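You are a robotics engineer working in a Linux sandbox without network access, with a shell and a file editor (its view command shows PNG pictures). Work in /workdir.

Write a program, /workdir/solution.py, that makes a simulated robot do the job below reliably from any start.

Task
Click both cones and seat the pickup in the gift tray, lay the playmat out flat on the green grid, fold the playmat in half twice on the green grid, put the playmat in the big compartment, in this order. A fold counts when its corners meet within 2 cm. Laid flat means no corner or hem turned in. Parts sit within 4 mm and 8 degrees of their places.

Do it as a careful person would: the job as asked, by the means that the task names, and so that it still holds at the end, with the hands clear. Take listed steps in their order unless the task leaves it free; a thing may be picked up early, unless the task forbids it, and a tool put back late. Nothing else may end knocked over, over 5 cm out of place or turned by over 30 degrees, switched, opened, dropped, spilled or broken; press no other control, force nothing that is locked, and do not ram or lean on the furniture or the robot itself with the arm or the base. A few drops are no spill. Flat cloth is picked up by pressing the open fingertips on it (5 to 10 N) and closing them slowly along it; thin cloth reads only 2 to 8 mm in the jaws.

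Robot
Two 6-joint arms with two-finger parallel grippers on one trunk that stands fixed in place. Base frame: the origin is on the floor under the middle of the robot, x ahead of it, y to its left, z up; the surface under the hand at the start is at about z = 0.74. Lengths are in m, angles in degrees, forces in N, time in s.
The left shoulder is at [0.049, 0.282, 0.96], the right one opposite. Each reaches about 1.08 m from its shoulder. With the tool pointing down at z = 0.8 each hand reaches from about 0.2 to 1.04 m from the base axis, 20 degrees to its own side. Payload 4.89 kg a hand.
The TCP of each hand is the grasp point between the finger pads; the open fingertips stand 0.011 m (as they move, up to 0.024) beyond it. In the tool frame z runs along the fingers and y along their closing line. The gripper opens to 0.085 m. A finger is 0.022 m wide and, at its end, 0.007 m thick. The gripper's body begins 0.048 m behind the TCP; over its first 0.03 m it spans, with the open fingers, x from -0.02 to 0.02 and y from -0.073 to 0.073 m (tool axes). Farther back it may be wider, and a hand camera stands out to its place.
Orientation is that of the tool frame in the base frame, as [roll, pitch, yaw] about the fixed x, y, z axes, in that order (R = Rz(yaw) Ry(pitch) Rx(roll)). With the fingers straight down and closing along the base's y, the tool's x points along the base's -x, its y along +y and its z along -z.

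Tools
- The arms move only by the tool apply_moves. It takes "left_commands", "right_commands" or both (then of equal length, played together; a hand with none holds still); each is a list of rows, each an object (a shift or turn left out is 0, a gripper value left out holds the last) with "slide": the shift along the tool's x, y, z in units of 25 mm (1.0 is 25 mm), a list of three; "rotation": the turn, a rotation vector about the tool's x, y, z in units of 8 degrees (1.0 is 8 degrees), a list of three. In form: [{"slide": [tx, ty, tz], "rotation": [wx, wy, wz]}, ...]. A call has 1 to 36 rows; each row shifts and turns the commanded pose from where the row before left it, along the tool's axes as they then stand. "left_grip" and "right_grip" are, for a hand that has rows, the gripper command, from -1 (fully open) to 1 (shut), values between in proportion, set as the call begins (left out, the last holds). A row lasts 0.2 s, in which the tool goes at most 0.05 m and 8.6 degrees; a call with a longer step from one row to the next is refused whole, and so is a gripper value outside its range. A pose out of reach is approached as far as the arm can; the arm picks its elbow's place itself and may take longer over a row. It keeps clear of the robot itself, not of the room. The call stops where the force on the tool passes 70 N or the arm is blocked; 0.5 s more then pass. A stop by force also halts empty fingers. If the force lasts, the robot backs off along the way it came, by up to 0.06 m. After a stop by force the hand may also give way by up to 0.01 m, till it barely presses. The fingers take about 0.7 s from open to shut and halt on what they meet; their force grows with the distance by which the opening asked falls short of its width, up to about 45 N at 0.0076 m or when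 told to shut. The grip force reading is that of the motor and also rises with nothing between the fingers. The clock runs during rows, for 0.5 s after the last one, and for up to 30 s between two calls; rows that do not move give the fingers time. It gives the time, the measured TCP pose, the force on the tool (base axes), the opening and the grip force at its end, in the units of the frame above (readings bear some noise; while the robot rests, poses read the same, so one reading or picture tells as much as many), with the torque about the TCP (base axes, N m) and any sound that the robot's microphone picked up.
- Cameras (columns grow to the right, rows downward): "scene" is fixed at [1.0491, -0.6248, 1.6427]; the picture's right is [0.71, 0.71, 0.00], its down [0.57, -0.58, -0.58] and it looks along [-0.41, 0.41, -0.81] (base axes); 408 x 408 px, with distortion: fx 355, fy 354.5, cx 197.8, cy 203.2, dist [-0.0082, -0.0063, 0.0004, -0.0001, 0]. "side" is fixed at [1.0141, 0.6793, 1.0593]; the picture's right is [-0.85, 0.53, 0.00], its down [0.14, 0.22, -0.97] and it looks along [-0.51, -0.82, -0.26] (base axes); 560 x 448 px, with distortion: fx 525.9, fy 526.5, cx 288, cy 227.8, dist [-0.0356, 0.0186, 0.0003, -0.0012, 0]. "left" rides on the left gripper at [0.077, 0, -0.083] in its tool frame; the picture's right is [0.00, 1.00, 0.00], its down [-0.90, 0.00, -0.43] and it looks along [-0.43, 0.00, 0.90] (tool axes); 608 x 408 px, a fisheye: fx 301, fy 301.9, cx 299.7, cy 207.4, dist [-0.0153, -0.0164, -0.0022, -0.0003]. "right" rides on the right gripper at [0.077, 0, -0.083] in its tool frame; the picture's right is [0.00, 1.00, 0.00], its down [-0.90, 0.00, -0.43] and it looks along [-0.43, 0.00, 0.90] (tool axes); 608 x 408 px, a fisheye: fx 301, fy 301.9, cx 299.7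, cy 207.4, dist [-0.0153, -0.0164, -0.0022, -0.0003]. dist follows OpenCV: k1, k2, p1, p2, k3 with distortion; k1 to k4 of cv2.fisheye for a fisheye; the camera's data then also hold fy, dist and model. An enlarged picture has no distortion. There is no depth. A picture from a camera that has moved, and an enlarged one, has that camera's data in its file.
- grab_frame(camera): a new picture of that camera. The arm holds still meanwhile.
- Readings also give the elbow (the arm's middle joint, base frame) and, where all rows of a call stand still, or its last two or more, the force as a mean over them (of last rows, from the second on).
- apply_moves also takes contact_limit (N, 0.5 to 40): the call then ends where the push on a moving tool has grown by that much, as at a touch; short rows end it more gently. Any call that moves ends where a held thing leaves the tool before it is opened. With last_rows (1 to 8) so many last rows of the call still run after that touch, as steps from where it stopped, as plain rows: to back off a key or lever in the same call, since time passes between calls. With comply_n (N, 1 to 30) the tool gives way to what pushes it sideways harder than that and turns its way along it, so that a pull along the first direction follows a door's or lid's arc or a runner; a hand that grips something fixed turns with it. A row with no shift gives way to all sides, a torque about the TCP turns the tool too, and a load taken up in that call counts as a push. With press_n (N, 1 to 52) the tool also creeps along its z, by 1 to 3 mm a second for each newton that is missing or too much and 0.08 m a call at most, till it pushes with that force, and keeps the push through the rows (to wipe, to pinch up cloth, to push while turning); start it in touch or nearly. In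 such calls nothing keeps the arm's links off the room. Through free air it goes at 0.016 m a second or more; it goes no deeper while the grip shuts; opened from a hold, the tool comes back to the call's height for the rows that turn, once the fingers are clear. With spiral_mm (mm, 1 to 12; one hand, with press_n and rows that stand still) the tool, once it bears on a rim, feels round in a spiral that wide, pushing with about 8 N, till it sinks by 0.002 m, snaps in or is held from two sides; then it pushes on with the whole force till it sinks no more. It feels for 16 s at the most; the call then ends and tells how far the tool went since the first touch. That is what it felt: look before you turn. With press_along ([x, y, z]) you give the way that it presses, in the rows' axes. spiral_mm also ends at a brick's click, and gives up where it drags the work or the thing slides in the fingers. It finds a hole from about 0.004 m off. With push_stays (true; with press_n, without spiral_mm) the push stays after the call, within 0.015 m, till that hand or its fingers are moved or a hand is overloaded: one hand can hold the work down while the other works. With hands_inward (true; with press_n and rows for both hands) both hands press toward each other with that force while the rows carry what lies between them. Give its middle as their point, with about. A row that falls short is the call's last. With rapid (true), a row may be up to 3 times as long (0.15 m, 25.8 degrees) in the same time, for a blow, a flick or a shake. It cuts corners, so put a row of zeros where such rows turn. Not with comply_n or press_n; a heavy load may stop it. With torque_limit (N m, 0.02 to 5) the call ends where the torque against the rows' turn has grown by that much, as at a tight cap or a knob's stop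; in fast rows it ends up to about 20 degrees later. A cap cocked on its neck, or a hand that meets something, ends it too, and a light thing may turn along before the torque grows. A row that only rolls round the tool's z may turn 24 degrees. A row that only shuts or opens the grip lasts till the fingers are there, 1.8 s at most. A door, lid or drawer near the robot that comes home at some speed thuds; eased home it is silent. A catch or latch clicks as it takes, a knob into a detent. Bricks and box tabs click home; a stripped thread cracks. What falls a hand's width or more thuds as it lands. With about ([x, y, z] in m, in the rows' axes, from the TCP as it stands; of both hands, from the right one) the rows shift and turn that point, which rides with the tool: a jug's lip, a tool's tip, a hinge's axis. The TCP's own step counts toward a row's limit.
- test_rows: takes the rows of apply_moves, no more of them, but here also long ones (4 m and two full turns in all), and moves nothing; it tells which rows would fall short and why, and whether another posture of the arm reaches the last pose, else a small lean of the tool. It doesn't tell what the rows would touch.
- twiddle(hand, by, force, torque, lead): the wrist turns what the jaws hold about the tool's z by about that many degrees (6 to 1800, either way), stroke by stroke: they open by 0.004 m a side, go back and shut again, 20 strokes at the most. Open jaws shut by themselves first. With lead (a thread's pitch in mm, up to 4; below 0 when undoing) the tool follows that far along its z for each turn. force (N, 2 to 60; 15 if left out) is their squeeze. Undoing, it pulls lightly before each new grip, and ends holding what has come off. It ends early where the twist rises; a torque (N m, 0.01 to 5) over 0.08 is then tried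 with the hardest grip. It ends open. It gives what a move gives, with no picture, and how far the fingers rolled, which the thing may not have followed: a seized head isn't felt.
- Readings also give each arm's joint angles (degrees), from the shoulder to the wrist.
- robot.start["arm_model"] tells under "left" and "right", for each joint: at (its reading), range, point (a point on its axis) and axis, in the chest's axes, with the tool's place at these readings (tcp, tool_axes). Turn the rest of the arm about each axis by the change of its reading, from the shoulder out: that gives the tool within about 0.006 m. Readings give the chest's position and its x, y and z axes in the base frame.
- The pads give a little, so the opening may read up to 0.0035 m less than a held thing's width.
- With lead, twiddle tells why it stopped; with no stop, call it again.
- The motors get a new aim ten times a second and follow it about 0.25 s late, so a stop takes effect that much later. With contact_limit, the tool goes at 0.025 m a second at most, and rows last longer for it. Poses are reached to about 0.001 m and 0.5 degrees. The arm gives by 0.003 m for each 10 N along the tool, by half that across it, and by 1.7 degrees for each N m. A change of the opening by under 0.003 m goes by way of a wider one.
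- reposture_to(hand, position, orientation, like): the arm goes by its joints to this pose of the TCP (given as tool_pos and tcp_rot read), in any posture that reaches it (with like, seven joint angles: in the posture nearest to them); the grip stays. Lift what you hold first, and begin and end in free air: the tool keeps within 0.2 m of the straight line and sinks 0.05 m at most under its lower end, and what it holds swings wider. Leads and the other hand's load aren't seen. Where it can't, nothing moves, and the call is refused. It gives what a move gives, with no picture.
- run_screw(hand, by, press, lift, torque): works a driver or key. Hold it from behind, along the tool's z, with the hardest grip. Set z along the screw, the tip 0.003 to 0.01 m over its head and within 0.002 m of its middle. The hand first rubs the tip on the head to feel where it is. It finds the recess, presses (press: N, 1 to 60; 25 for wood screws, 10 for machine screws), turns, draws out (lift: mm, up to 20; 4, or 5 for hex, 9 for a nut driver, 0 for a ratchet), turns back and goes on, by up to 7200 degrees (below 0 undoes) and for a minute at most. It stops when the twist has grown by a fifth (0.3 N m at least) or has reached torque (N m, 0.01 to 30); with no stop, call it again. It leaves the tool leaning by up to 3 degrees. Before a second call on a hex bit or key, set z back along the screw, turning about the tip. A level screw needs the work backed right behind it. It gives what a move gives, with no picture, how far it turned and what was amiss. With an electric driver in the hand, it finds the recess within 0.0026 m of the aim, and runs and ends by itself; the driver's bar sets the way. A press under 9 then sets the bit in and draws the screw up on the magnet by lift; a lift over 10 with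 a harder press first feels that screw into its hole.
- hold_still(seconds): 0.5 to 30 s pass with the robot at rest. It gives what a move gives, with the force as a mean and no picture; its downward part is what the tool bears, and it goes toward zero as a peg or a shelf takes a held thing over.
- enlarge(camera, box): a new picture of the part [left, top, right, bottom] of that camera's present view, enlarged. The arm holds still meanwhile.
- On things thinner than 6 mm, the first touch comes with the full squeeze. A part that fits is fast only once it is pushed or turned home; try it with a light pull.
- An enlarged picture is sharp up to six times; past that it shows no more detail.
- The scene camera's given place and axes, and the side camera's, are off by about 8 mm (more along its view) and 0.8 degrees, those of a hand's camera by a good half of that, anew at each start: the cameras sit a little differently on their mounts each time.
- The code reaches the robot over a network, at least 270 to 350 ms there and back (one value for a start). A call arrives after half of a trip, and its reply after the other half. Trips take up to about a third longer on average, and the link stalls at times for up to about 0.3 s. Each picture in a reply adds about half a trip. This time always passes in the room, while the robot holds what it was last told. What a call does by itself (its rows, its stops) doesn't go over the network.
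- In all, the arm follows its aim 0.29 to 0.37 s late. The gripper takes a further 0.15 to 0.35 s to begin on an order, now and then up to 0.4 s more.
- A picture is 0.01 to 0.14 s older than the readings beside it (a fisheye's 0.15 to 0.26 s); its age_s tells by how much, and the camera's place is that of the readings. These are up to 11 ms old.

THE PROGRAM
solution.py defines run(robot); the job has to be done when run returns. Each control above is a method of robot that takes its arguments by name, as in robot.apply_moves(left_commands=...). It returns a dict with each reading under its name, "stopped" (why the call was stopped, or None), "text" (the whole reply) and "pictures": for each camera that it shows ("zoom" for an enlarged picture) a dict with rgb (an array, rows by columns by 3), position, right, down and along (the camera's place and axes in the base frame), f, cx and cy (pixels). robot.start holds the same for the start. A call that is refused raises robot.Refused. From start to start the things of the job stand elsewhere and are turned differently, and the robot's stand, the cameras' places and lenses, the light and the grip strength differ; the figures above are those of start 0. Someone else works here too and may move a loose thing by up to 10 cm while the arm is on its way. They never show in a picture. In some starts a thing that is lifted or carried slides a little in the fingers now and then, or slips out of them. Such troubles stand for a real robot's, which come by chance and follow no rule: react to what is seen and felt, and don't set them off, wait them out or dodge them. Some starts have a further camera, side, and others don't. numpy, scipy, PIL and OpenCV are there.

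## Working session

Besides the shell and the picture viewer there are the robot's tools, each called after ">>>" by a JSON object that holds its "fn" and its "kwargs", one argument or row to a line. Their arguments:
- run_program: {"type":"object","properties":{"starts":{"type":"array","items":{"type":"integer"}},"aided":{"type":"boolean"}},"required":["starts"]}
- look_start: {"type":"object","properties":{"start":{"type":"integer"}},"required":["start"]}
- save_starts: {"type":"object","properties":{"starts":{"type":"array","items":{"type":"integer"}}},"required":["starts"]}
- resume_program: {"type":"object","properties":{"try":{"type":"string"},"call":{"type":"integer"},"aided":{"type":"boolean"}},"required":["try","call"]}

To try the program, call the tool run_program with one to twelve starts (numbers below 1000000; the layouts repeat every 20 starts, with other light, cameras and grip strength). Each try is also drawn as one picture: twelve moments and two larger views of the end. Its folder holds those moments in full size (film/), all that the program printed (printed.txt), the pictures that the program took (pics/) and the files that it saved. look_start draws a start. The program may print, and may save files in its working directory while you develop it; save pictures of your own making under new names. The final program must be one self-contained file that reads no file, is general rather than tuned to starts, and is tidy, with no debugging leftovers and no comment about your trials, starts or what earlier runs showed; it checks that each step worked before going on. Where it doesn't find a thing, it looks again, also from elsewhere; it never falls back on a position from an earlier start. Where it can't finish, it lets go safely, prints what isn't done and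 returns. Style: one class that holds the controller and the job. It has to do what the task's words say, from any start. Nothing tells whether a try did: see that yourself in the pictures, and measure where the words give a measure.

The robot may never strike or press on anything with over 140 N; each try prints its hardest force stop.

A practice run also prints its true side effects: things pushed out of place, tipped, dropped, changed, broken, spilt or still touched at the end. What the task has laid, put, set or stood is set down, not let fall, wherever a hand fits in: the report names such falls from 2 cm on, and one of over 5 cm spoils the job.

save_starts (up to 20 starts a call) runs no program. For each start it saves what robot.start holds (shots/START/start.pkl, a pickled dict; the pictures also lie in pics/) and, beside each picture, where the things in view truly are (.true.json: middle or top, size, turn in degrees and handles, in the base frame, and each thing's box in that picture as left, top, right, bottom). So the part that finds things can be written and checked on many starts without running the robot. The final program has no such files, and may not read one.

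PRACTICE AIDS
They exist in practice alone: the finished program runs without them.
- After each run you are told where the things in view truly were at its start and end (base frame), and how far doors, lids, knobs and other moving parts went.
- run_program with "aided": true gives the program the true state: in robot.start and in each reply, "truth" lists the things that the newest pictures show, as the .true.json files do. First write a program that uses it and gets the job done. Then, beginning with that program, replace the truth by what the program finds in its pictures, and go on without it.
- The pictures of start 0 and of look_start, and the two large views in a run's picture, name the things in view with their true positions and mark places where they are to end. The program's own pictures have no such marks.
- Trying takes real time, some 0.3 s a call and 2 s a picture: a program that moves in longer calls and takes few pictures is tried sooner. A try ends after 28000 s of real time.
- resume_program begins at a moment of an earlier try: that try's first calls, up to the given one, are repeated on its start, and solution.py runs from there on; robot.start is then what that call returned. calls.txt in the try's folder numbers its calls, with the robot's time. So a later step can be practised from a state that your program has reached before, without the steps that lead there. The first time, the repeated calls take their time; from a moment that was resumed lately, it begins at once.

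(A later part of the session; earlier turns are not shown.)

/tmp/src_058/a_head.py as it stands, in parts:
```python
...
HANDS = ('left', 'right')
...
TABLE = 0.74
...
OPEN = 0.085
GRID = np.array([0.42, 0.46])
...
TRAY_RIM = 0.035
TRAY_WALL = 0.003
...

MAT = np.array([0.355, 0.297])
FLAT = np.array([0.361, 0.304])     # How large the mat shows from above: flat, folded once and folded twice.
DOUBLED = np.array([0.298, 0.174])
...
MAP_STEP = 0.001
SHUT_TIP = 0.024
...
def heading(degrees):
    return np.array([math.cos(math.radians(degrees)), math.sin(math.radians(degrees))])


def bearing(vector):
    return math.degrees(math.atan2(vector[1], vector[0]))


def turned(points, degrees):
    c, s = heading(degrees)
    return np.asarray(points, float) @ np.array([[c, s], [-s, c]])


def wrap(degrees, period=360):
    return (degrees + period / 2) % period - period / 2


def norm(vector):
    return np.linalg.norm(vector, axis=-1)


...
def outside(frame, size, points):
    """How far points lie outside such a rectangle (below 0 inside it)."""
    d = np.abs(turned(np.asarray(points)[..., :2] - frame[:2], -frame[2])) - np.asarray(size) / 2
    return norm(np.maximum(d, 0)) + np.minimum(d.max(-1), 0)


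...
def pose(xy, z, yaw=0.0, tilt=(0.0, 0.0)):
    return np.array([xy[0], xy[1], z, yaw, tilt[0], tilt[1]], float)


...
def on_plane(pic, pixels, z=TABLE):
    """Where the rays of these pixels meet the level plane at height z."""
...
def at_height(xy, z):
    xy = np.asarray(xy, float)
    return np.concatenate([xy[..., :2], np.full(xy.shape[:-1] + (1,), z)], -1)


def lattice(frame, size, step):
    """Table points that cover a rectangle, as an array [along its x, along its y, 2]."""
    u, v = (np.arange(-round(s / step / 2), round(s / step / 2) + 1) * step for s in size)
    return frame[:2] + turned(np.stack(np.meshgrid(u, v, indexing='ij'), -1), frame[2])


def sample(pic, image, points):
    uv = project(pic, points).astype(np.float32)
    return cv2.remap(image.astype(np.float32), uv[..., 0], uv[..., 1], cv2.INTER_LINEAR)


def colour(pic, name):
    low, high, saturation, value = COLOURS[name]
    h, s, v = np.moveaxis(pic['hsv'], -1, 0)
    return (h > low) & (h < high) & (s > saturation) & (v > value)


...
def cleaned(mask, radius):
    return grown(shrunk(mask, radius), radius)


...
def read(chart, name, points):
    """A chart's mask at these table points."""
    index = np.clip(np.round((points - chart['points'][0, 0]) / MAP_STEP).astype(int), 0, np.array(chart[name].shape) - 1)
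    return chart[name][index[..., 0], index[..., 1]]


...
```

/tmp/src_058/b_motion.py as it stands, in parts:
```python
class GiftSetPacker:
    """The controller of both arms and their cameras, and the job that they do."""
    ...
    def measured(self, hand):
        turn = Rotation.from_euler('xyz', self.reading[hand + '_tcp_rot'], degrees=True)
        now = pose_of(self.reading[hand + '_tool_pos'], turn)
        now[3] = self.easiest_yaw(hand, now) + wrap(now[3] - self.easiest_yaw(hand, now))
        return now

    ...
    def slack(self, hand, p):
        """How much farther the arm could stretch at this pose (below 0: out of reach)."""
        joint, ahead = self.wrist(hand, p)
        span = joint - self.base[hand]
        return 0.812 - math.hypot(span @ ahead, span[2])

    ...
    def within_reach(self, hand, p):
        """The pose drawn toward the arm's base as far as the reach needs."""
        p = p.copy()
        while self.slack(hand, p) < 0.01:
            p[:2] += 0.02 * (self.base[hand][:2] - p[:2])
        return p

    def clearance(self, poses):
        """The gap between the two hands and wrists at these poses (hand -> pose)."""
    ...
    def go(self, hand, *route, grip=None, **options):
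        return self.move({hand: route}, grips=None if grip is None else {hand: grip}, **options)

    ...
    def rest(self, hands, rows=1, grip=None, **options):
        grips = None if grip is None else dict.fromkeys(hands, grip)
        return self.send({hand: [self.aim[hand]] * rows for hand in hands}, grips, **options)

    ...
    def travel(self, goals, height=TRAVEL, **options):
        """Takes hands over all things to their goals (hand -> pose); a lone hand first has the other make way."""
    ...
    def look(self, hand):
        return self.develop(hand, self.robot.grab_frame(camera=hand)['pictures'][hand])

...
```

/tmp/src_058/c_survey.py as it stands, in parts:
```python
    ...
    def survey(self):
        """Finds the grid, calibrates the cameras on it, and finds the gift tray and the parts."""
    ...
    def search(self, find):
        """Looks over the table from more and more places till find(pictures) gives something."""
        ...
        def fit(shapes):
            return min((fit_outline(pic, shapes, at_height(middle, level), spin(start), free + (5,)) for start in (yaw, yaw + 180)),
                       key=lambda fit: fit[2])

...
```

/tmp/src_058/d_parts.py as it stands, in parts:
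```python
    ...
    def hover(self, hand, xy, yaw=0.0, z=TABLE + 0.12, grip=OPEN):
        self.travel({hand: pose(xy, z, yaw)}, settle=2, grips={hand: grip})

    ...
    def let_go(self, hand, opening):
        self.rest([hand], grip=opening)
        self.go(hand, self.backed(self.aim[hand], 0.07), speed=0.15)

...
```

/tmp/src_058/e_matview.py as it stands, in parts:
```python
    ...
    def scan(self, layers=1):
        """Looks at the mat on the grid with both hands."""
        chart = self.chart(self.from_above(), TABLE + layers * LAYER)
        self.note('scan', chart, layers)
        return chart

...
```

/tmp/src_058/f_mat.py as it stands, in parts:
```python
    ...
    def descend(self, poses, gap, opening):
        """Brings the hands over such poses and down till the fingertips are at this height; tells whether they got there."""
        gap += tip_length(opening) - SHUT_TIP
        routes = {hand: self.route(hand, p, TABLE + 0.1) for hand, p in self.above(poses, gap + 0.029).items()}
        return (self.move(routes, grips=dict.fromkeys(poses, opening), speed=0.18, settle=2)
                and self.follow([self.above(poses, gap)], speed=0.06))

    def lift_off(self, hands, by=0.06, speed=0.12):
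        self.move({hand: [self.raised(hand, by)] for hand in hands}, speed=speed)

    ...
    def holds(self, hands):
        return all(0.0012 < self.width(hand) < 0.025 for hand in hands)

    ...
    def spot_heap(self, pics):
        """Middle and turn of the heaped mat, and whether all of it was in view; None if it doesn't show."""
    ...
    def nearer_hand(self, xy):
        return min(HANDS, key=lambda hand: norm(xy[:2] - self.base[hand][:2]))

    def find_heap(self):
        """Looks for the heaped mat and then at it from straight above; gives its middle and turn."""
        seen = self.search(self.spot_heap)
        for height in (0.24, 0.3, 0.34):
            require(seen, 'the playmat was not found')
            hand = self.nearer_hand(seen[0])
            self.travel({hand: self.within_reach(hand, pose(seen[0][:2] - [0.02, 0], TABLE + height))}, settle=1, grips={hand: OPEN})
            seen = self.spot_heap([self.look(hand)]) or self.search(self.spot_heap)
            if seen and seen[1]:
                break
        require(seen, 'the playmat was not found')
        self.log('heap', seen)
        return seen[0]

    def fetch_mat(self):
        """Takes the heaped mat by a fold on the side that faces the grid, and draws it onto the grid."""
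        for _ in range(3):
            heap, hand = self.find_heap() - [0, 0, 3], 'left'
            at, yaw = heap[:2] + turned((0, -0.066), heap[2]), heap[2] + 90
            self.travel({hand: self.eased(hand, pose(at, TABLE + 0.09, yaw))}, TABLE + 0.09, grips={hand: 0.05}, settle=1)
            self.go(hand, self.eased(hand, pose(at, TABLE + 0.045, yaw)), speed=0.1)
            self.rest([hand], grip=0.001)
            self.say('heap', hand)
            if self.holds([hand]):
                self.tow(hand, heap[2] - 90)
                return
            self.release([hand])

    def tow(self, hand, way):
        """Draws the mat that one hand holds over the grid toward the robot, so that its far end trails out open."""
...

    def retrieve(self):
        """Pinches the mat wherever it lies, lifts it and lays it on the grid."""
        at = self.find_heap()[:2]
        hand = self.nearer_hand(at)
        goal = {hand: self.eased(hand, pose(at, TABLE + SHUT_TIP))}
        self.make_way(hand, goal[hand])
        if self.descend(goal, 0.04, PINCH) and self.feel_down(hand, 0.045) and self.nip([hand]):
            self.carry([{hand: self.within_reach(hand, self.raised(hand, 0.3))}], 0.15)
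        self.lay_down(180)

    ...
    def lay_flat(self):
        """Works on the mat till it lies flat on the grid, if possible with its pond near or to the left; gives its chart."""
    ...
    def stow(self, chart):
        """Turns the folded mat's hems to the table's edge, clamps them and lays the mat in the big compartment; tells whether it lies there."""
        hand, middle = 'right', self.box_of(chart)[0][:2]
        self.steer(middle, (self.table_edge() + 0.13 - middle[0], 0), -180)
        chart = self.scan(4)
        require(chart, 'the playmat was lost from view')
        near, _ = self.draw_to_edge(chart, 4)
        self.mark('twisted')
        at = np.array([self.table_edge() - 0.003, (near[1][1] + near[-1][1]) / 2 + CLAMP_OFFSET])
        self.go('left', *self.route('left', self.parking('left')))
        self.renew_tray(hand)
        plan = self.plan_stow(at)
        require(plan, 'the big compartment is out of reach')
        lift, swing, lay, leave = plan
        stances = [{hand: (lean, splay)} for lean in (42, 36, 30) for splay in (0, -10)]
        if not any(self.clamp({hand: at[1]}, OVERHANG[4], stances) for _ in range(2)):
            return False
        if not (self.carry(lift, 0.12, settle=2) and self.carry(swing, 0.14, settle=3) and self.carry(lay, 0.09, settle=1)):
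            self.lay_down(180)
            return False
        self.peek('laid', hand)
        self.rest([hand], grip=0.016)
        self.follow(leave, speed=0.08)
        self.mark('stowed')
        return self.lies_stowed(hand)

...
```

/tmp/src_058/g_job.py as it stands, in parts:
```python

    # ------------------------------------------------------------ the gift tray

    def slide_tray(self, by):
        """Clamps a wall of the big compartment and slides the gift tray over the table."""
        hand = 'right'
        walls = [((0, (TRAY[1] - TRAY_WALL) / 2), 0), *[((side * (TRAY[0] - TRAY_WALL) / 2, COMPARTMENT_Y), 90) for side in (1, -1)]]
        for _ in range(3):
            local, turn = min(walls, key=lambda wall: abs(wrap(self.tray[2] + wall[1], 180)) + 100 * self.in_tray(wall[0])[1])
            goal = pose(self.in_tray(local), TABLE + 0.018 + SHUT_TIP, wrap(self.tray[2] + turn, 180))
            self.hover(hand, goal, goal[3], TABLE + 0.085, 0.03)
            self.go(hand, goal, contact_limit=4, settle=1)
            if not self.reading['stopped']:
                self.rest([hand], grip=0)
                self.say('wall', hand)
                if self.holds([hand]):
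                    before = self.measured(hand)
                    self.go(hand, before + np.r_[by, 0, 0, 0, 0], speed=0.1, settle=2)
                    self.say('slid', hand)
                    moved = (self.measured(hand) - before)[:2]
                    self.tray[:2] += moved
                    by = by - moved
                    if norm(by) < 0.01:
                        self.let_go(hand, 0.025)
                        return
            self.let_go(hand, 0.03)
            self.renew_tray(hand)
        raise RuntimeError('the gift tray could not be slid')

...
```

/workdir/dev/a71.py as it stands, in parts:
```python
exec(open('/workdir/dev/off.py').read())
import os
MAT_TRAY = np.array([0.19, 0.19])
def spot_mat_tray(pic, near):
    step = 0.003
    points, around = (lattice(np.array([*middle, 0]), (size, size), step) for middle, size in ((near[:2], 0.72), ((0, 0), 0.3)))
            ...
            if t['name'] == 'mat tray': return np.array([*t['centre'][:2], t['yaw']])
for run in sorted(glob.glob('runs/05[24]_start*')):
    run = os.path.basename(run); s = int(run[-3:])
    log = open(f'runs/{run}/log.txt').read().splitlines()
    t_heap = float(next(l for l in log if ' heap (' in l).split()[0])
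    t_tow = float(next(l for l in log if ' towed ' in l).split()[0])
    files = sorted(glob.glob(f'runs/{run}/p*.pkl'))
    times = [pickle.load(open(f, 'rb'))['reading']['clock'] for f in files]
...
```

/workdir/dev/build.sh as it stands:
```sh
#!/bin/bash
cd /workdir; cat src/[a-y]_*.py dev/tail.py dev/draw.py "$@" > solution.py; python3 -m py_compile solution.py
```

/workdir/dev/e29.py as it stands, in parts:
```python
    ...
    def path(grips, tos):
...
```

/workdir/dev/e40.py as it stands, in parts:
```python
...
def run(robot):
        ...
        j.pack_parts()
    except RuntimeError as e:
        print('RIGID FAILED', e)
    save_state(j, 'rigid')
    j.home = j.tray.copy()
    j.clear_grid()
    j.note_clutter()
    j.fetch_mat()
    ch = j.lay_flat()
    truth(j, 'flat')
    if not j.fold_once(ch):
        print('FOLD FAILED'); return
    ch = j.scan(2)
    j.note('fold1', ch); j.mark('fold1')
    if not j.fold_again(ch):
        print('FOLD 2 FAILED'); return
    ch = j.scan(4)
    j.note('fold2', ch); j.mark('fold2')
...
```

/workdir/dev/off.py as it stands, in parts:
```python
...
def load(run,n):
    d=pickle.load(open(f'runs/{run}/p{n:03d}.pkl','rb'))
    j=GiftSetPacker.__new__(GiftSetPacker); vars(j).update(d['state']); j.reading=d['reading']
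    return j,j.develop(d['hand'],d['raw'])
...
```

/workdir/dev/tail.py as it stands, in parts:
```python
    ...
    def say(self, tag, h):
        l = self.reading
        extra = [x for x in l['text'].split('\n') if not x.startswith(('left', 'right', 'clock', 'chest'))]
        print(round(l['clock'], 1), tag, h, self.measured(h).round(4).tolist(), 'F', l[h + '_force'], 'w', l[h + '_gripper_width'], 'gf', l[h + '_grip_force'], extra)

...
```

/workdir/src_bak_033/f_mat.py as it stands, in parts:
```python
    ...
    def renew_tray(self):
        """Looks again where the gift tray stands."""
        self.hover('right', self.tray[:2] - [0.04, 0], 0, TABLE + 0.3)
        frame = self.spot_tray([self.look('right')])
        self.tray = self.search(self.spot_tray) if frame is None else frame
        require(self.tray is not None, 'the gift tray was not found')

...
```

```bash
cd /workdir && python3 - <<'EOF'
import re
def sub(path, old, new):
    t = open(path).read()
    assert t.count(old) == 1, (path, old, t.count(old))
    open(path, 'w').write(t.replace(old, new))

sub('src/a_head.py', "MAT = np.array([0.355, 0.297])\n", "MAT_TRAY = np.array([0.19, 0.19])\nMAT = np.array([0.355, 0.297])\n")

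sub('src/f_mat.py', '''    def find_heap(self):
''', '''    def look_down_on(self, xy, height):
        hand = self.nearer_hand(xy)
        self.travel({hand: self.within_reach(hand, pose(xy[:2] - [0.02, 0], TABLE + height))}, settle=1, grips={hand: OPEN})
        return self.look(hand)

    def find_heap(self):
''')
sub('src/f_mat.py', '''            hand = self.nearer_hand(seen[0])
            self.travel({hand: self.within_reach(hand, pose(seen[0][:2] - [0.02, 0], TABLE + height))}, settle=1, grips={hand: OPEN})
            seen = self.spot_heap([self.look(hand)]) or self.search(self.spot_heap)
''', '''            seen = self.spot_heap([self.look_down_on(seen[0], height)]) or self.search(self.spot_heap)
''')
sub('src/f_mat.py', '''            at, yaw = heap[:2] + turned((0, -0.066), heap[2]), heap[2] + 90
''', '''            home = self.spot_mat_tray(self.look_down_on(heap, 0.24), heap)
            at, yaw = heap[:2] + turned((0, -0.066), heap[2]), heap[2] + 90
''')
sub('src/f_mat.py', '''                self.tow(hand, heap[2] - 90)
                return
''', '''                self.tow(hand, heap[2] - 90)
                if home is not None:
                    self.return_mat_tray(hand, home)
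                return
''')
sub('src/f_mat.py', '''    def retrieve(self):
''', '''    def spot_mat_tray(self, pic, near):
        """Middle and turn of the dark tray that the mat came in, looked for round a frame; None if it doesn't show."""
        points, patch = lattice(np.r_[near[:2], 0], (0.72, 0.72), 0.003), lattice(np.zeros(3), (0.3, 0.3), 0.003)
        bare = colour(pic, 'teal') | ((pic['hsv'][..., 1] < 0.15) & (pic['hsv'][..., 2] > 0.5))
        dark = (pic['hsv'][..., 2] < 0.35) & ~bare & ~colour(pic, 'lime')
        shade = sample(pic, (1.0 * dark - bare) * ~pic['hidden'], at_height(points, TABLE + TRAY_RIM))
        fits = []
        for yaw in near[2] + np.arange(-44, 45, 2):
            edge = outside(np.array([0, 0, yaw]), MAT_TRAY, patch)
            model = 0.1 * (edge < 0) + (np.abs(edge + 0.005) < 0.005) - (np.abs(edge - 0.007) < 0.005)
            scores = cv2.filter2D(shade, -1, model / np.abs(model).sum())
            fits.append((scores.max(), np.r_[points.reshape(-1, 2)[scores.argmax()], yaw]))
        score, frame = max(fits, key=lambda fit: fit[0])
        self.log('mat tray', round(score, 2), frame.round(3))
        return frame if score > 0.45 else None

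    def return_mat_tray(self, hand, home):
        """Looks whether the mat has dragged its tray along, and if so slides the tray back by a wall that is free of cloth."""
        frame = home
        for _ in range(4):
            pic = self.look_down_on(frame, 0.27)
            frame = self.spot_mat_tray(pic, frame)
            if frame is None or (norm(frame[:2] - home[:2]) < 0.025 and abs(frame[2] - home[2]) < 15):
                return
            cloth = on_plane(pic, np.argwhere(cleaned(colour(pic, 'lime') & ~pic['hidden'], 2))[:, ::-1], TABLE + 0.02)
            choices = []
            for way in (0, 90, 180, 270):
                yaw = wrap(frame[2] + way + 90, 180)
                start, end = (pose(f[:2] + (MAT_TRAY[0] - TRAY_WALL) / 2 * heading(f[2] + way), TABLE + 0.018 + SHUT_TIP, yaw + f[2] - frame[2])
                              for f in (frame, home))
                free = norm(cloth - start[:2]).min(initial=0.05)
                choices.append(((min(self.slack(hand, start), self.slack(hand, end)) > 0.02, free, -end[1]), start, end))
            self.slide_by_wall(hand, *max(choices, key=lambda choice: choice[0])[1:])

    def retrieve(self):
''')
sub('src/g_job.py', '''    # ------------------------------------------------------------ the gift tray

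''', '''    # ------------------------------------------------------------ sliding trays

    def slide_by_wall(self, hand, start, end):
        """Clamps a tray's wall at one pose and slides the tray toward another; gives how far it went."""
        moved = np.zeros(2)
        self.hover(hand, start, start[3], TABLE + 0.085, 0.03)
        self.go(hand, start, contact_limit=4, settle=1)
        if not self.reading['stopped']:
            self.rest([hand], grip=0)
            self.say('wall', hand)
            if self.holds([hand]):
                before = self.measured(hand)
                self.go(hand, before + end - start, speed=0.1, settle=2)
                self.say('slid', hand)
                moved = (self.measured(hand) - before)[:2]
        self.let_go(hand, 0.025)
        return moved

''')
t = open('src/g_job.py').read()
a = t.index("            self.hover(hand, goal, goal[3], TABLE + 0.085, 0.03)\n")
b = t.index("            self.renew_tray(hand)\n        raise RuntimeError('the gift tray could not be slid')")
t = t[:a] + '''            moved = self.slide_by_wall(hand, goal, goal + np.r_[by, 0, 0, 0, 0])
            self.tray[:2] += moved
            by = by - moved
            if norm(by) < 0.01:
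                return
''' + t[b:]
open('src/g_job.py', 'w').write(t)
EOF
sed -n 1,45p src/g_job.py
cat > dev/e48.py <<'EOF'
PEEK = False
@logged
def run(robot):
    first = _pk.load(open('/workdir/shots/105/start.pkl', 'rb'))
    start = dict(robot.hold_still(seconds=0.5), arm_model=first['arm_model'])
    start['pictures'] = {h: robot.grab_frame(camera=h)['pictures'][h] for h in HANDS}
    robot.start = start
    j = GiftSetPacker(robot)
    j.survey()
    j.return_mat_tray('left', np.array([0.744, 0.288, -35.0]))
    j.clutter = np.zeros(lattice(np.r_[j.grid[:2], 0], GRID + 0.24, MAP_STEP).shape[:2], bool)
    j.scan()
EOF
cat > dev/a72.py <<'EOF'
exec(open('/workdir/dev/off.py').read())
import os
GiftSetPacker.log = lambda s, *a: print(*a, end=' | ')
for run in sorted(glob.glob('runs/05[24]_start*')):
    run = os.path.basename(run)
    log = open(f'runs/{run}/log.txt').read().splitlines()
    line = next(l for l in log if ' heap (' in l)
    t_heap = float(line.split()[0]); heap = eval(line[line.index('('):], {'array': np.array})[0] - [0, 0, 3]
    t_tow = float(next(l for l in log if ' towed ' in l).split()[0])
    files = sorted(glob.glob(f'runs/{run}/p*.pkl'))
    times = [pickle.load(open(f, 'rb'))['reading']['clock'] for f in files]
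    a = max(k for k, t in enumerate(times) if t <= t_heap + 0.06) + 1
    b = min(k for k, t in enumerate(times) if t > t_tow) + 1
    print(run, end=' ')
    for n in (a, b):
        j, pic = load(run, n)
        j.spot_mat_tray(pic, heap)
    print()
EOF
python3 dev/a72.py; dev/build.sh dev/e48.py
```

```text
    # ------------------------------------------------------------ sliding trays

    def slide_by_wall(self, hand, start, end):
        """Clamps a tray's wall at one pose and slides the tray toward another; gives how far it went."""
        moved = np.zeros(2)
        self.hover(hand, start, start[3], TABLE + 0.085, 0.03)
        self.go(hand, start, contact_limit=4, settle=1)
        if not self.reading['stopped']:
            self.rest([hand], grip=0)
            self.say('wall', hand)
            if self.holds([hand]):
                before = self.measured(hand)
                self.go(hand, before + end - start, speed=0.1, settle=2)
                self.say('slid', hand)
                moved = (self.measured(hand) - before)[:2]
        self.let_go(hand, 0.025)
        return moved

    def slide_tray(self, by):
        """Clamps a wall of the big compartment and slides the gift tray over the table."""
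        hand = 'right'
        walls = [((0, (TRAY[1] - TRAY_WALL) / 2), 0), *[((side * (TRAY[0] - TRAY_WALL) / 2, COMPARTMENT_Y), 90) for side in (1, -1)]]
        for _ in range(3):
            local, turn = min(walls, key=lambda wall: abs(wrap(self.tray[2] + wall[1], 180)) + 100 * self.in_tray(wall[0])[1])
            goal = pose(self.in_tray(local), TABLE + 0.018 + SHUT_TIP, wrap(self.tray[2] + turn, 180))
            moved = self.slide_by_wall(hand, goal, goal + np.r_[by, 0, 0, 0, 0])
            self.tray[:2] += moved
            by = by - moved
            if norm(by) < 0.01:
                return
            self.renew_tray(hand)
        raise RuntimeError('the gift tray could not be slid')

    # ------------------------------------------------------------------ the job

    def pack_mat(self):
        """Lays the mat flat, folds it twice and stows it, starting over where that fails; the gift tray makes room meanwhile."""
        overlap = rectangle(self.tray, TRAY)[:, 1].max() - (self.grid[1] - GRID[1] / 2)
        aside = np.array([0, -overlap - 0.015]) if overlap > 0.015 else None
        if aside is not None:
            self.slide_tray(aside)
        try:
            self.note_clutter()
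            self.fetch_mat()
052_start200 mat tray 0.67 [  0.841   0.241 -11.13 ] | mat tray 0.42 [  0.817   0.232 -11.13 ] | 
052_start201 mat tray 0.77 [  0.841   0.222 -16.241] | mat tray 0.61 [  0.829   0.21  -16.241] | 
052_start202 mat tray 0.74 [ 0.829  0.217 -1.   ] | mat tray 0.47 [ 0.826  0.214 -1.   ] | 
052_start203 mat tray 0.7 [0.831 0.338 5.471] | mat tray 0.59 [0.819 0.335 5.471] | 
052_start204 mat tray 0.74 [0.777 0.33  1.   ] | mat tray 0.54 [ 0.762  0.324 -1.   ] | 
052_start205 mat tray 0.81 [  0.743   0.289 -35.574] | mat tray 0.62 [  0.731   0.28  -35.574] | 
052_start206 mat tray 0.71 [ 0.856  0.274 -5.386] | mat tray 0.51 [ 0.838  0.271 -5.386] | 
052_start207 mat tray 0.77 [  0.862   0.145 -20.281] | mat tray 0.53 [  0.853   0.133 -22.281] | 
052_start208 mat tray 0.64 [0.816 0.238 7.008] | mat tray 0.45 [0.795 0.232 7.008] | 
052_start209 mat tray 0.67 [ 0.777  0.262 27.964] | mat tray 0.48 [ 0.759  0.256 29.964] | 
052_start210 mat tray 0.67 [ 0.862  0.278 16.573] | mat tray 0.44 [ 0.844  0.275 18.573] | 
052_start211 mat tray 0.72 [  0.92    0.225 -20.103] | mat tray 0.52 [  0.911   0.219 -20.103] | 
054_start212 mat tray 0.78 [ 0.706  0.32  -9.34 ] | mat tray 0.53 [ 0.694  0.317 -9.34 ] | 
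054_start213 mat tray 0.74 [ 0.747  0.148 -8.826] | mat tray 0.63 [ 0.735  0.145 -6.826] | 
054_start214 mat tray 0.74 [ 0.912  0.327 11.621] | mat tray 0.52 [ 0.891  0.321 11.621] | 
054_start215 mat tray 0.74 [ 0.794  0.365 16.44 ] | mat tray 0.6 [ 0.779  0.359 16.44 ] | 
054_start216 mat tray 0.73 [ 0.886  0.288 17.283] | mat tray 0.46 [ 0.865  0.282 19.283] | 
054_start217 mat tray 0.69 [ 0.851  0.225 15.435] | mat tray 0.62 [ 0.839  0.222 17.435] | 
054_start218 mat tray 0.79 [ 0.716  0.191 14.021] | mat tray 0.57 [ 0.701  0.185 14.021] | 
054_start219 mat tray 0.71 [  0.884   0.209 -26.025] | mat tray 0.62 [  0.878   0.203 -26.025] | 
054_start220 mat tray 0.69 [  0.841   0.243 -11.297] | mat tray 0.44 [  0.823   0.234 -11.297] | 
054_start221 mat tray 0.66 [  0.839   0.223 -15.036] | mat tray 0.65 [  0.833   0.217 -15.036] | 
054_start222 mat tray 0.78 [ 0.829  0.217 -1.   ] | mat tray 0.48 [ 0.811  0.211 -1.   ] | 
054_start223 mat tray 0.7 [0.831 0.338 5.13 ] | mat tray 0.61 [0.822 0.332 7.13 ] | 
```

>>> {"fn": "resume_program", "kwargs": {
  "try": "058_start225",
  "call": 121
}}

```text
start 225: the program ran to its end; ended at 291 s after 26 calls; force stops 0; side effects: none; picture: runs/059_start225/film.png
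truly, at the start (base frame, m): gift tray middle [0.533, -0.251, 0.76], turned 43.0 degrees; mini pickup middle [0.515, 0.097, 0.753], turned 82.0 degrees; traffic cone middle [0.506, 0.02, 0.76], turned 158.0 degrees; traffic cone middle [0.511, 0.424, 0.764], turned -141.0 degrees; playmat middle [0.743, 0.285, 0.76], its own corners [[0.74, 0.403, 0.745], [0.651, 0.248, 0.746], [0.747, 0.166, 0.778], [0.846, 0.327, 0.745]], 29% lying open; green grid top [0.55, 0.01, 0.74], turned 90.0 degrees; big compartment top [0.507, -0.223, 0.744], turned 43.0 degrees; toy tray middle [0.496, 0.355, 0.746], turned -84.0 degrees; red plug middle [0.495, 0.582, 0.746], turned 0.0 degrees; green plug middle [0.545, 0.607, 0.746], turned 0.0 degrees; mat tray middle [0.744, 0.288, 0.757], turned -125.0 degrees; supply switch middle [0.691, 0.67, 0.815], turned to -12.0 degrees (shut -12.0, open 12.0); yellow plug middle [0.395, 0.577, 0.746], turned 0.0 degrees; black plug middle [0.445, 0.625, 0.746], turned 0.0 degrees
truly, at the end (base frame, m): gift tray middle [0.532, -0.431, 0.76], turned 43.0 degrees; mini pickup middle [0.61, -0.514, 0.775], turned 42.0 degrees; traffic cone middle [0.667, -0.462, 0.79], turned 149.0 degrees; traffic cone middle [0.552, -0.568, 0.79], turned 142.0 degrees; playmat middle [0.634, 0.126, 0.757], its own corners [[0.652, 0.287, 0.759], [0.583, 0.086, 0.741], [0.654, 0.013, 0.741], [0.782, 0.225, 0.745]], 50% lying open; green grid top [0.55, 0.01, 0.74], turned 90.0 degrees; big compartment top [0.506, -0.403, 0.744], turned 43.0 degrees; toy tray middle [0.496, 0.355, 0.746], turned -84.0 degrees; mat tray middle [0.744, 0.29, 0.757], turned -125.0 degrees
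truly, parts that move: supply switch turns from -12 (shut) to 12 (open) degrees: -12 at the start, -12 to -12 on the way, -12 at the end
```

```bash
cd /workdir && cat runs/059_start225/log.txt | cut -c1-220; ls runs/059_start225 | tr '\n' ' '
```

```text
259.0 calib [236, 240, 186, 206, 224, 208, 110, 195] 0.291 [-3.9  0.7 -6.5  7.3 -0.5  1.   1.5  3.8  8.6  0.5 -4.8  4. ] [ 0.5503  0.0106 -0.051 ]
264.1 mat tray 0.54 [  0.642   0.168 -51.   ]
273.7 wall left [0.5826, 0.2406, 0.782, 39.0003, -0.2665, 0.1702] F [0.4, 0.2, -0.3] w 0.0028 gf 36.0 []
276.5 slid left [0.6664, 0.3418, 0.782, 54.8, -0.2451, 0.1729] F [-2.4, -0.6, 3.9] w 0.003 gf 35.8 []
285.9 mat tray 0.57 [  0.741   0.288 -35.   ]
290.1 flatness [ 0.641  0.13  51.18 ] [0.335 0.21 ] 0.508 [0.034 0.025 0.067 0.006] -0.001 0.054 False False
STATE scan call 26 clock 290.1 wall 377
wall 377 Wed Dec 23 07:26:13 2026
calls.txt film film.png log.txt p001.pkl p002.pkl p003.pkl p004.pkl p005.pkl p006.pkl p007.pkl p008.pkl p009.pkl p010.pkl p011.pkl p012.pkl p013.pkl p014.pkl pics printed.txt solution.py state_scan.pkl x_01_scan1.png 
```

View /workdir/runs/059_start225/film.png

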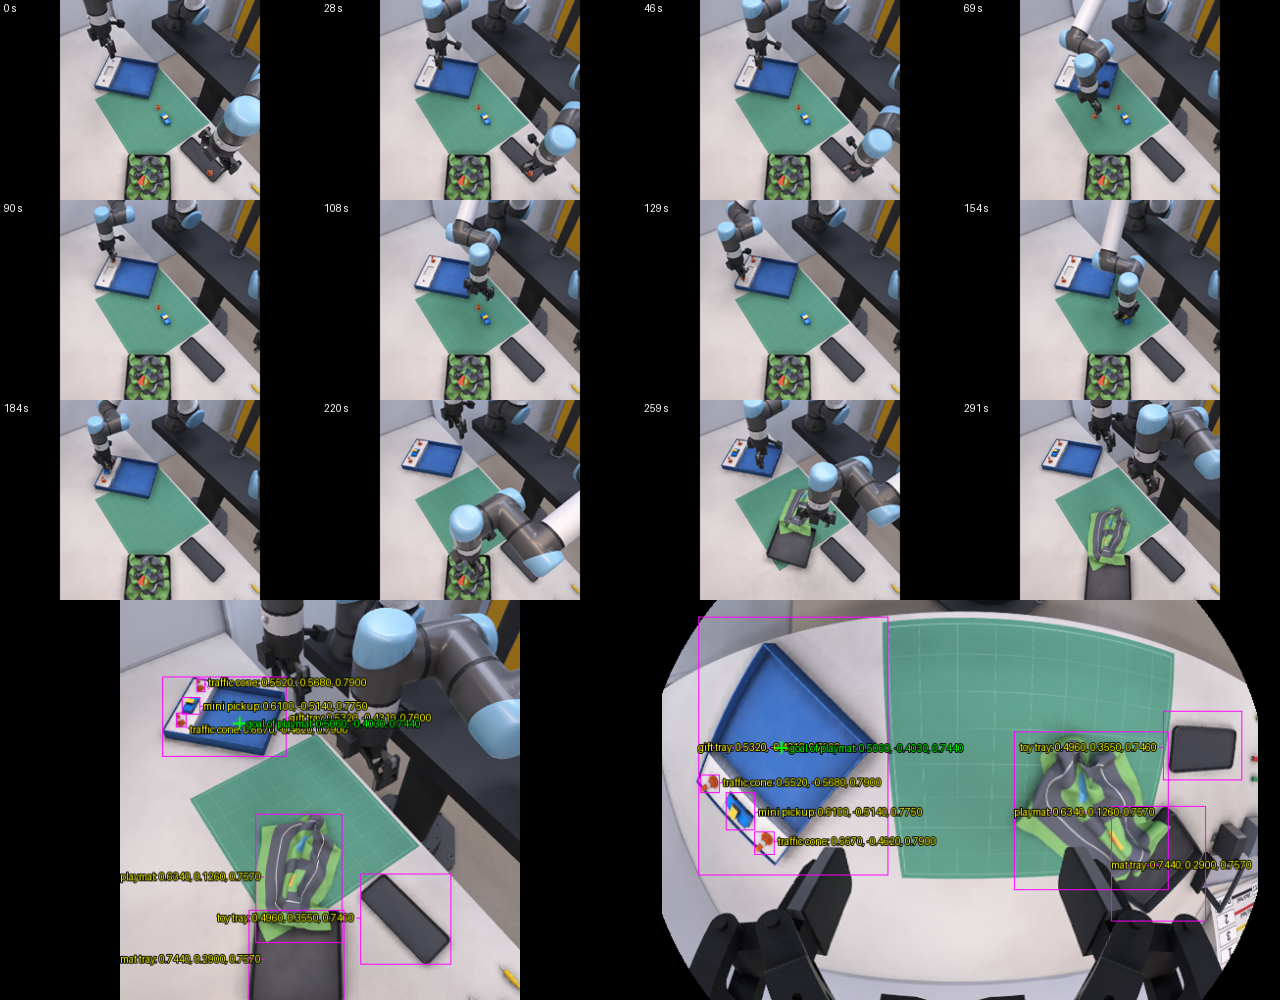

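```bash
cd /workdir && python3 - <<'EOF'
def sub(path, old, new):
    t = open(path).read()
    assert t.count(old) == 1, (path, old, t.count(old))
    open(path, 'w').write(t.replace(old, new))

sub('src/g_job.py', '''    def slide_by_wall(self, hand, start, end):
        """Clamps a tray's wall at one pose and slides the tray toward another; gives how far it went."""
''', '''    def slide_by_wall(self, hand, start, end, pins=None):
        """Clamps a tray's wall at one pose and slides the tray toward another; gives how far it went.

        pins (hand -> pose) has the other hand hold cloth down meanwhile.
        """
''')
sub('src/g_job.py', '''                before = self.measured(hand)
                self.go(hand, before + end - start, speed=0.1, settle=2)
                self.say('slid', hand)
                moved = (self.measured(hand) - before)[:2]
''', '''                if pins and self.descend(pins, 0.015, 0.003):
                    self.rest(pins, 6, press_n=5, push_stays=True)
                    for other in pins: self.say('pinned', other)
                before = self.measured(hand)
                self.go(hand, before + end - start, speed=0.1, settle=2)
                self.say('slid', hand)
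                moved = (self.measured(hand) - before)[:2]
                if pins:
                    self.lift_off(pins)
''')
sub('src/f_mat.py', '''        """Looks whether the mat has dragged its tray along, and if so slides the tray back by a wall that is free of cloth."""
        frame = home
''', '''        """Looks whether the towed mat has dragged its tray along, and if so slides the tray back from under it."""
        frame, tip = home, self.aim[hand][:2]
        pins = {'right': pose(tip + 0.07 * heading(bearing(home[:2] - tip)), TABLE + SHUT_TIP)}
''')
sub('src/f_mat.py', '''*max(choices, key=lambda choice: choice[0])[1:])
''', '''*max(choices, key=lambda choice: choice[0])[1:], pins)
''')
EOF
cat > dev/e48.py <<'EOF'
PEEK = False
@logged
def run(robot):
    first = _pk.load(open('/workdir/shots/105/start.pkl', 'rb'))
    start = dict(robot.hold_still(seconds=0.5), arm_model=first['arm_model'])
    start['pictures'] = {h: robot.grab_frame(camera=h)['pictures'][h] for h in HANDS}
    robot.start = start
    j = GiftSetPacker(robot)
    old = _pk.load(open('/workdir/runs/059_start225/state_scan.pkl', 'rb'))
    vars(j).update({k: v for k, v in old.items() if k != 'aim'})
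    j.return_mat_tray('left', np.array([0.744, 0.288, -35.0]))
    j.scan()
EOF
dev/build.sh dev/e48.py
```

```text
(no output)
```

>>> {"fn": "resume_program", "kwargs": {
  "try": "058_start225",
  "call": 121
}}

```text
start 225: the program ran to its end; ended at 292 s after 20 calls; force stops 0; side effects: none; picture: runs/060_start225/film.png
truly, at the start (base frame, m): gift tray middle [0.533, -0.251, 0.76], turned 43.0 degrees; mini pickup middle [0.515, 0.097, 0.753], turned 82.0 degrees; traffic cone middle [0.506, 0.02, 0.76], turned 158.0 degrees; traffic cone middle [0.511, 0.424, 0.764], turned -141.0 degrees; playmat middle [0.743, 0.285, 0.76], its own corners [[0.74, 0.403, 0.745], [0.651, 0.248, 0.746], [0.747, 0.166, 0.778], [0.846, 0.327, 0.745]], 29% lying open; green grid top [0.55, 0.01, 0.74], turned 90.0 degrees; big compartment top [0.507, -0.223, 0.744], turned 43.0 degrees; toy tray middle [0.496, 0.355, 0.746], turned -84.0 degrees; red plug middle [0.495, 0.582, 0.746], turned 0.0 degrees; green plug middle [0.545, 0.607, 0.746], turned 0.0 degrees; mat tray middle [0.744, 0.288, 0.757], turned -125.0 degrees; supply switch middle [0.691, 0.67, 0.815], turned to -12.0 degrees (shut -12.0, open 12.0); yellow plug middle [0.395, 0.577, 0.746], turned 0.0 degrees; black plug middle [0.445, 0.625, 0.746], turned 0.0 degrees
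truly, at the end (base frame, m): gift tray middle [0.532, -0.431, 0.76], turned 43.0 degrees; mini pickup middle [0.61, -0.514, 0.775], turned 42.0 degrees; traffic cone middle [0.667, -0.462, 0.79], turned 149.0 degrees; traffic cone middle [0.552, -0.568, 0.79], turned 142.0 degrees; playmat middle [0.633, 0.128, 0.756], its own corners [[0.65, 0.283, 0.748], [0.582, 0.088, 0.741], [0.651, 0.008, 0.741], [0.782, 0.225, 0.745]], 49% lying open; green grid top [0.55, 0.01, 0.74], turned 90.0 degrees; big compartment top [0.506, -0.403, 0.744], turned 43.0 degrees; toy tray middle [0.496, 0.355, 0.746], turned -84.0 degrees; mat tray middle [0.745, 0.289, 0.757], turned -127.0 degrees
truly, parts that move: supply switch turns from -12 (shut) to 12 (open) degrees: -12 at the start, -12 to -12 on the way, -12 at the end
```

```bash
cd /workdir && cat runs/060_start225/log.txt | cut -c1-220; ls runs/060_start225/pics | tail -12 | tr '\n' ' '; python3 -c "
import cv2,numpy as np,glob
fs=sorted(glob.glob('runs/060_start225/pics/*_left.png'))[-4:]
ims=[cv2.imread(f) for f in fs]
cv2.imwrite('view/v1.png',np.vstack([np.hstack(ims[:2]),np.hstack(ims[2:])]))
"
```

```text
253.7 mat tray 0.54 [  0.642   0.168 -51.   ]
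263.1 wall left [0.5834, 0.2405, 0.7823, 38.9003, -0.2812, 0.0301] F [-0.2, -0.6, -0.4] w 0.0029 gf 35.8 []
269.3 SHORT [0.551 0.175 0.808 0.    0.    0.   ] right [0.5506, 0.1603, 0.844, 0.2017, 1.9003, -0.0933] F [-3.3, -19.2, 7.5] w 0.0028 gf 0.0 []
272.1 slid left [0.6691, 0.3442, 0.7838, 53.6209, -2.1566, -0.3981] F [-1.2, -3.1, 4.5] w 0.0029 gf 35.6 []
285.5 mat tray 0.57 [  0.744   0.288 -35.   ]
290.5 flatness [ 0.657  0.152 50.766] [0.389 0.209] 0.561 [0.035 0.    0.001 0.006] -0.001 0.096 False False
STATE scan call 20 clock 290.5 wall 74
wall 74 Wed Dec 23 07:37:10 2026
153_left.json 153_left.png 154_right.json 154_right.png 157_left.json 157_left.png 170_left.json 170_left.png 173_left.json 173_left.png 174_right.json 174_right.png 
```

View /workdir/view/v1.png

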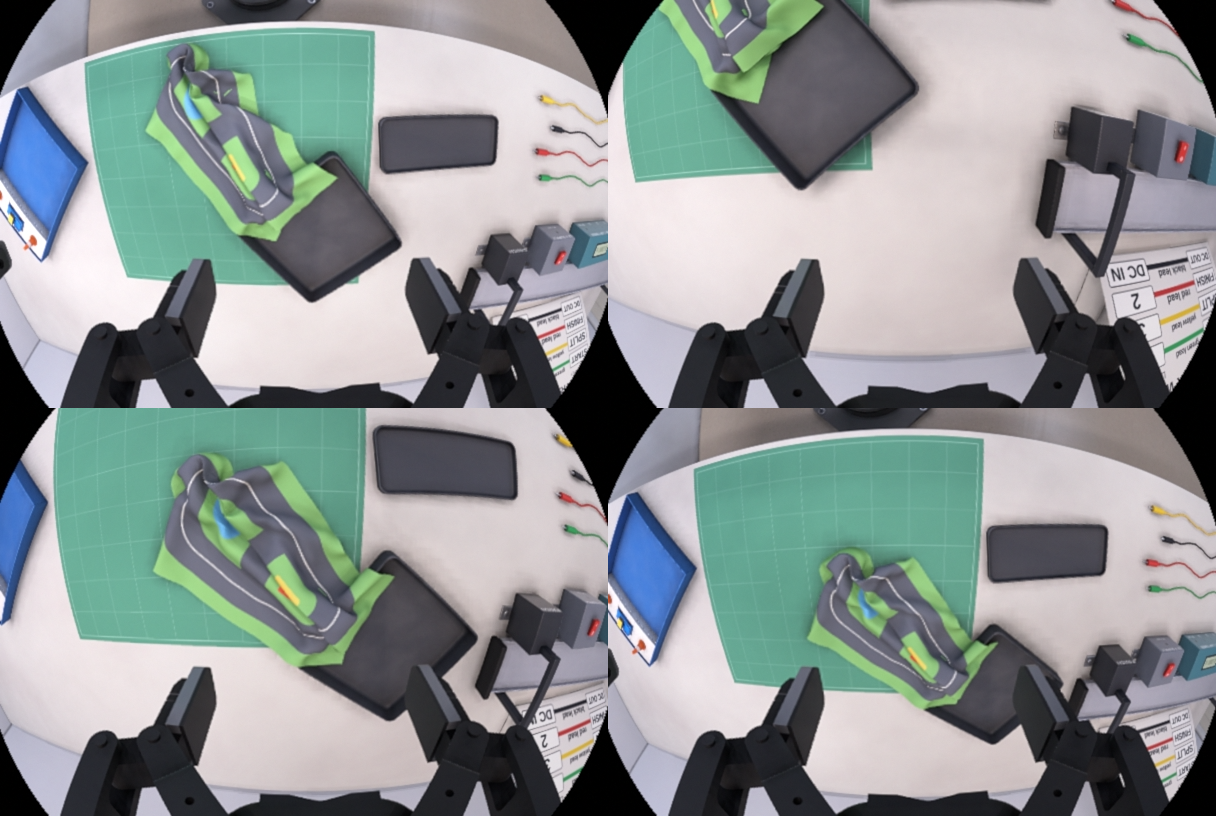

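```bash
cd /workdir && python3 - <<'EOF'
def sub(path, old, new):
    t = open(path).read()
    assert t.count(old) == 1, (path, old, t.count(old))
    open(path, 'w').write(t.replace(old, new))

sub('src/g_job.py', '''                if pins and self.descend(pins, 0.015, 0.003):
''', '''                if pins and self.clearance({**pins, hand: start}) > 0.03 and self.descend(pins, 0.015, 0.003):
''')
sub('dev/e48.py', '''    j.return_mat_tray(''', '''    j.travel({'left': pose(j.grid[:2] - (0.175, 0.04), TABLE + 0.12)})
    j.return_mat_tray(''')
sub('dev/e48.py', '''    j.scan()
''', '''    j.lay_flat()
''')
EOF
dev/build.sh dev/e48.py
```

```text
(no output)
```

>>> {"fn": "resume_program", "kwargs": {
  "try": "058_start225",
  "call": 121
}}

```text
start 225: the program ran to its end; ended at 778 s after 224 calls; force stops 0; side effects: mat tray was pushed out of place; picture: runs/061_start225/film.png
truly, at the start (base frame, m): gift tray middle [0.533, -0.251, 0.76], turned 43.0 degrees; mini pickup middle [0.515, 0.097, 0.753], turned 82.0 degrees; traffic cone middle [0.506, 0.02, 0.76], turned 158.0 degrees; traffic cone middle [0.511, 0.424, 0.764], turned -141.0 degrees; playmat middle [0.743, 0.285, 0.76], its own corners [[0.74, 0.403, 0.745], [0.651, 0.248, 0.746], [0.747, 0.166, 0.778], [0.846, 0.327, 0.745]], 29% lying open; green grid top [0.55, 0.01, 0.74], turned 90.0 degrees; big compartment top [0.507, -0.223, 0.744], turned 43.0 degrees; toy tray middle [0.496, 0.355, 0.746], turned -84.0 degrees; red plug middle [0.495, 0.582, 0.746], turned 0.0 degrees; green plug middle [0.545, 0.607, 0.746], turned 0.0 degrees; mat tray middle [0.744, 0.288, 0.757], turned -125.0 degrees; supply switch middle [0.691, 0.67, 0.815], turned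 to -12.0 degrees (shut -12.0, open 12.0); yellow plug middle [0.395, 0.577, 0.746], turned 0.0 degrees; black plug middle [0.445, 0.625, 0.746], turned 0.0 degrees
truly, at the end (base frame, m): gift tray middle [0.532, -0.431, 0.76], turned 43.0 degrees; mini pickup middle [0.61, -0.514, 0.775], turned 42.0 degrees; traffic cone middle [0.667, -0.462, 0.79], turned 149.0 degrees; traffic cone middle [0.552, -0.568, 0.79], turned 142.0 degrees; playmat middle [0.515, -0.033, 0.742], its own corners [[0.376, 0.155, 0.748], [0.358, -0.198, 0.754], [0.645, -0.215, 0.743], [0.663, 0.139, 0.748]], 97% lying open; green grid top [0.55, 0.01, 0.74], turned 90.0 degrees; big compartment top [0.506, -0.403, 0.744], turned 43.0 degrees; toy tray middle [0.496, 0.355, 0.746], turned -84.0 degrees; mat tray middle [0.746, 0.288, 0.757], turned 145.0 degrees
truly, parts that move: supply switch turns from -12 (shut) to 12 (open) degrees: -12 at the start, -12 to -12 on the way, -12 at the end
```

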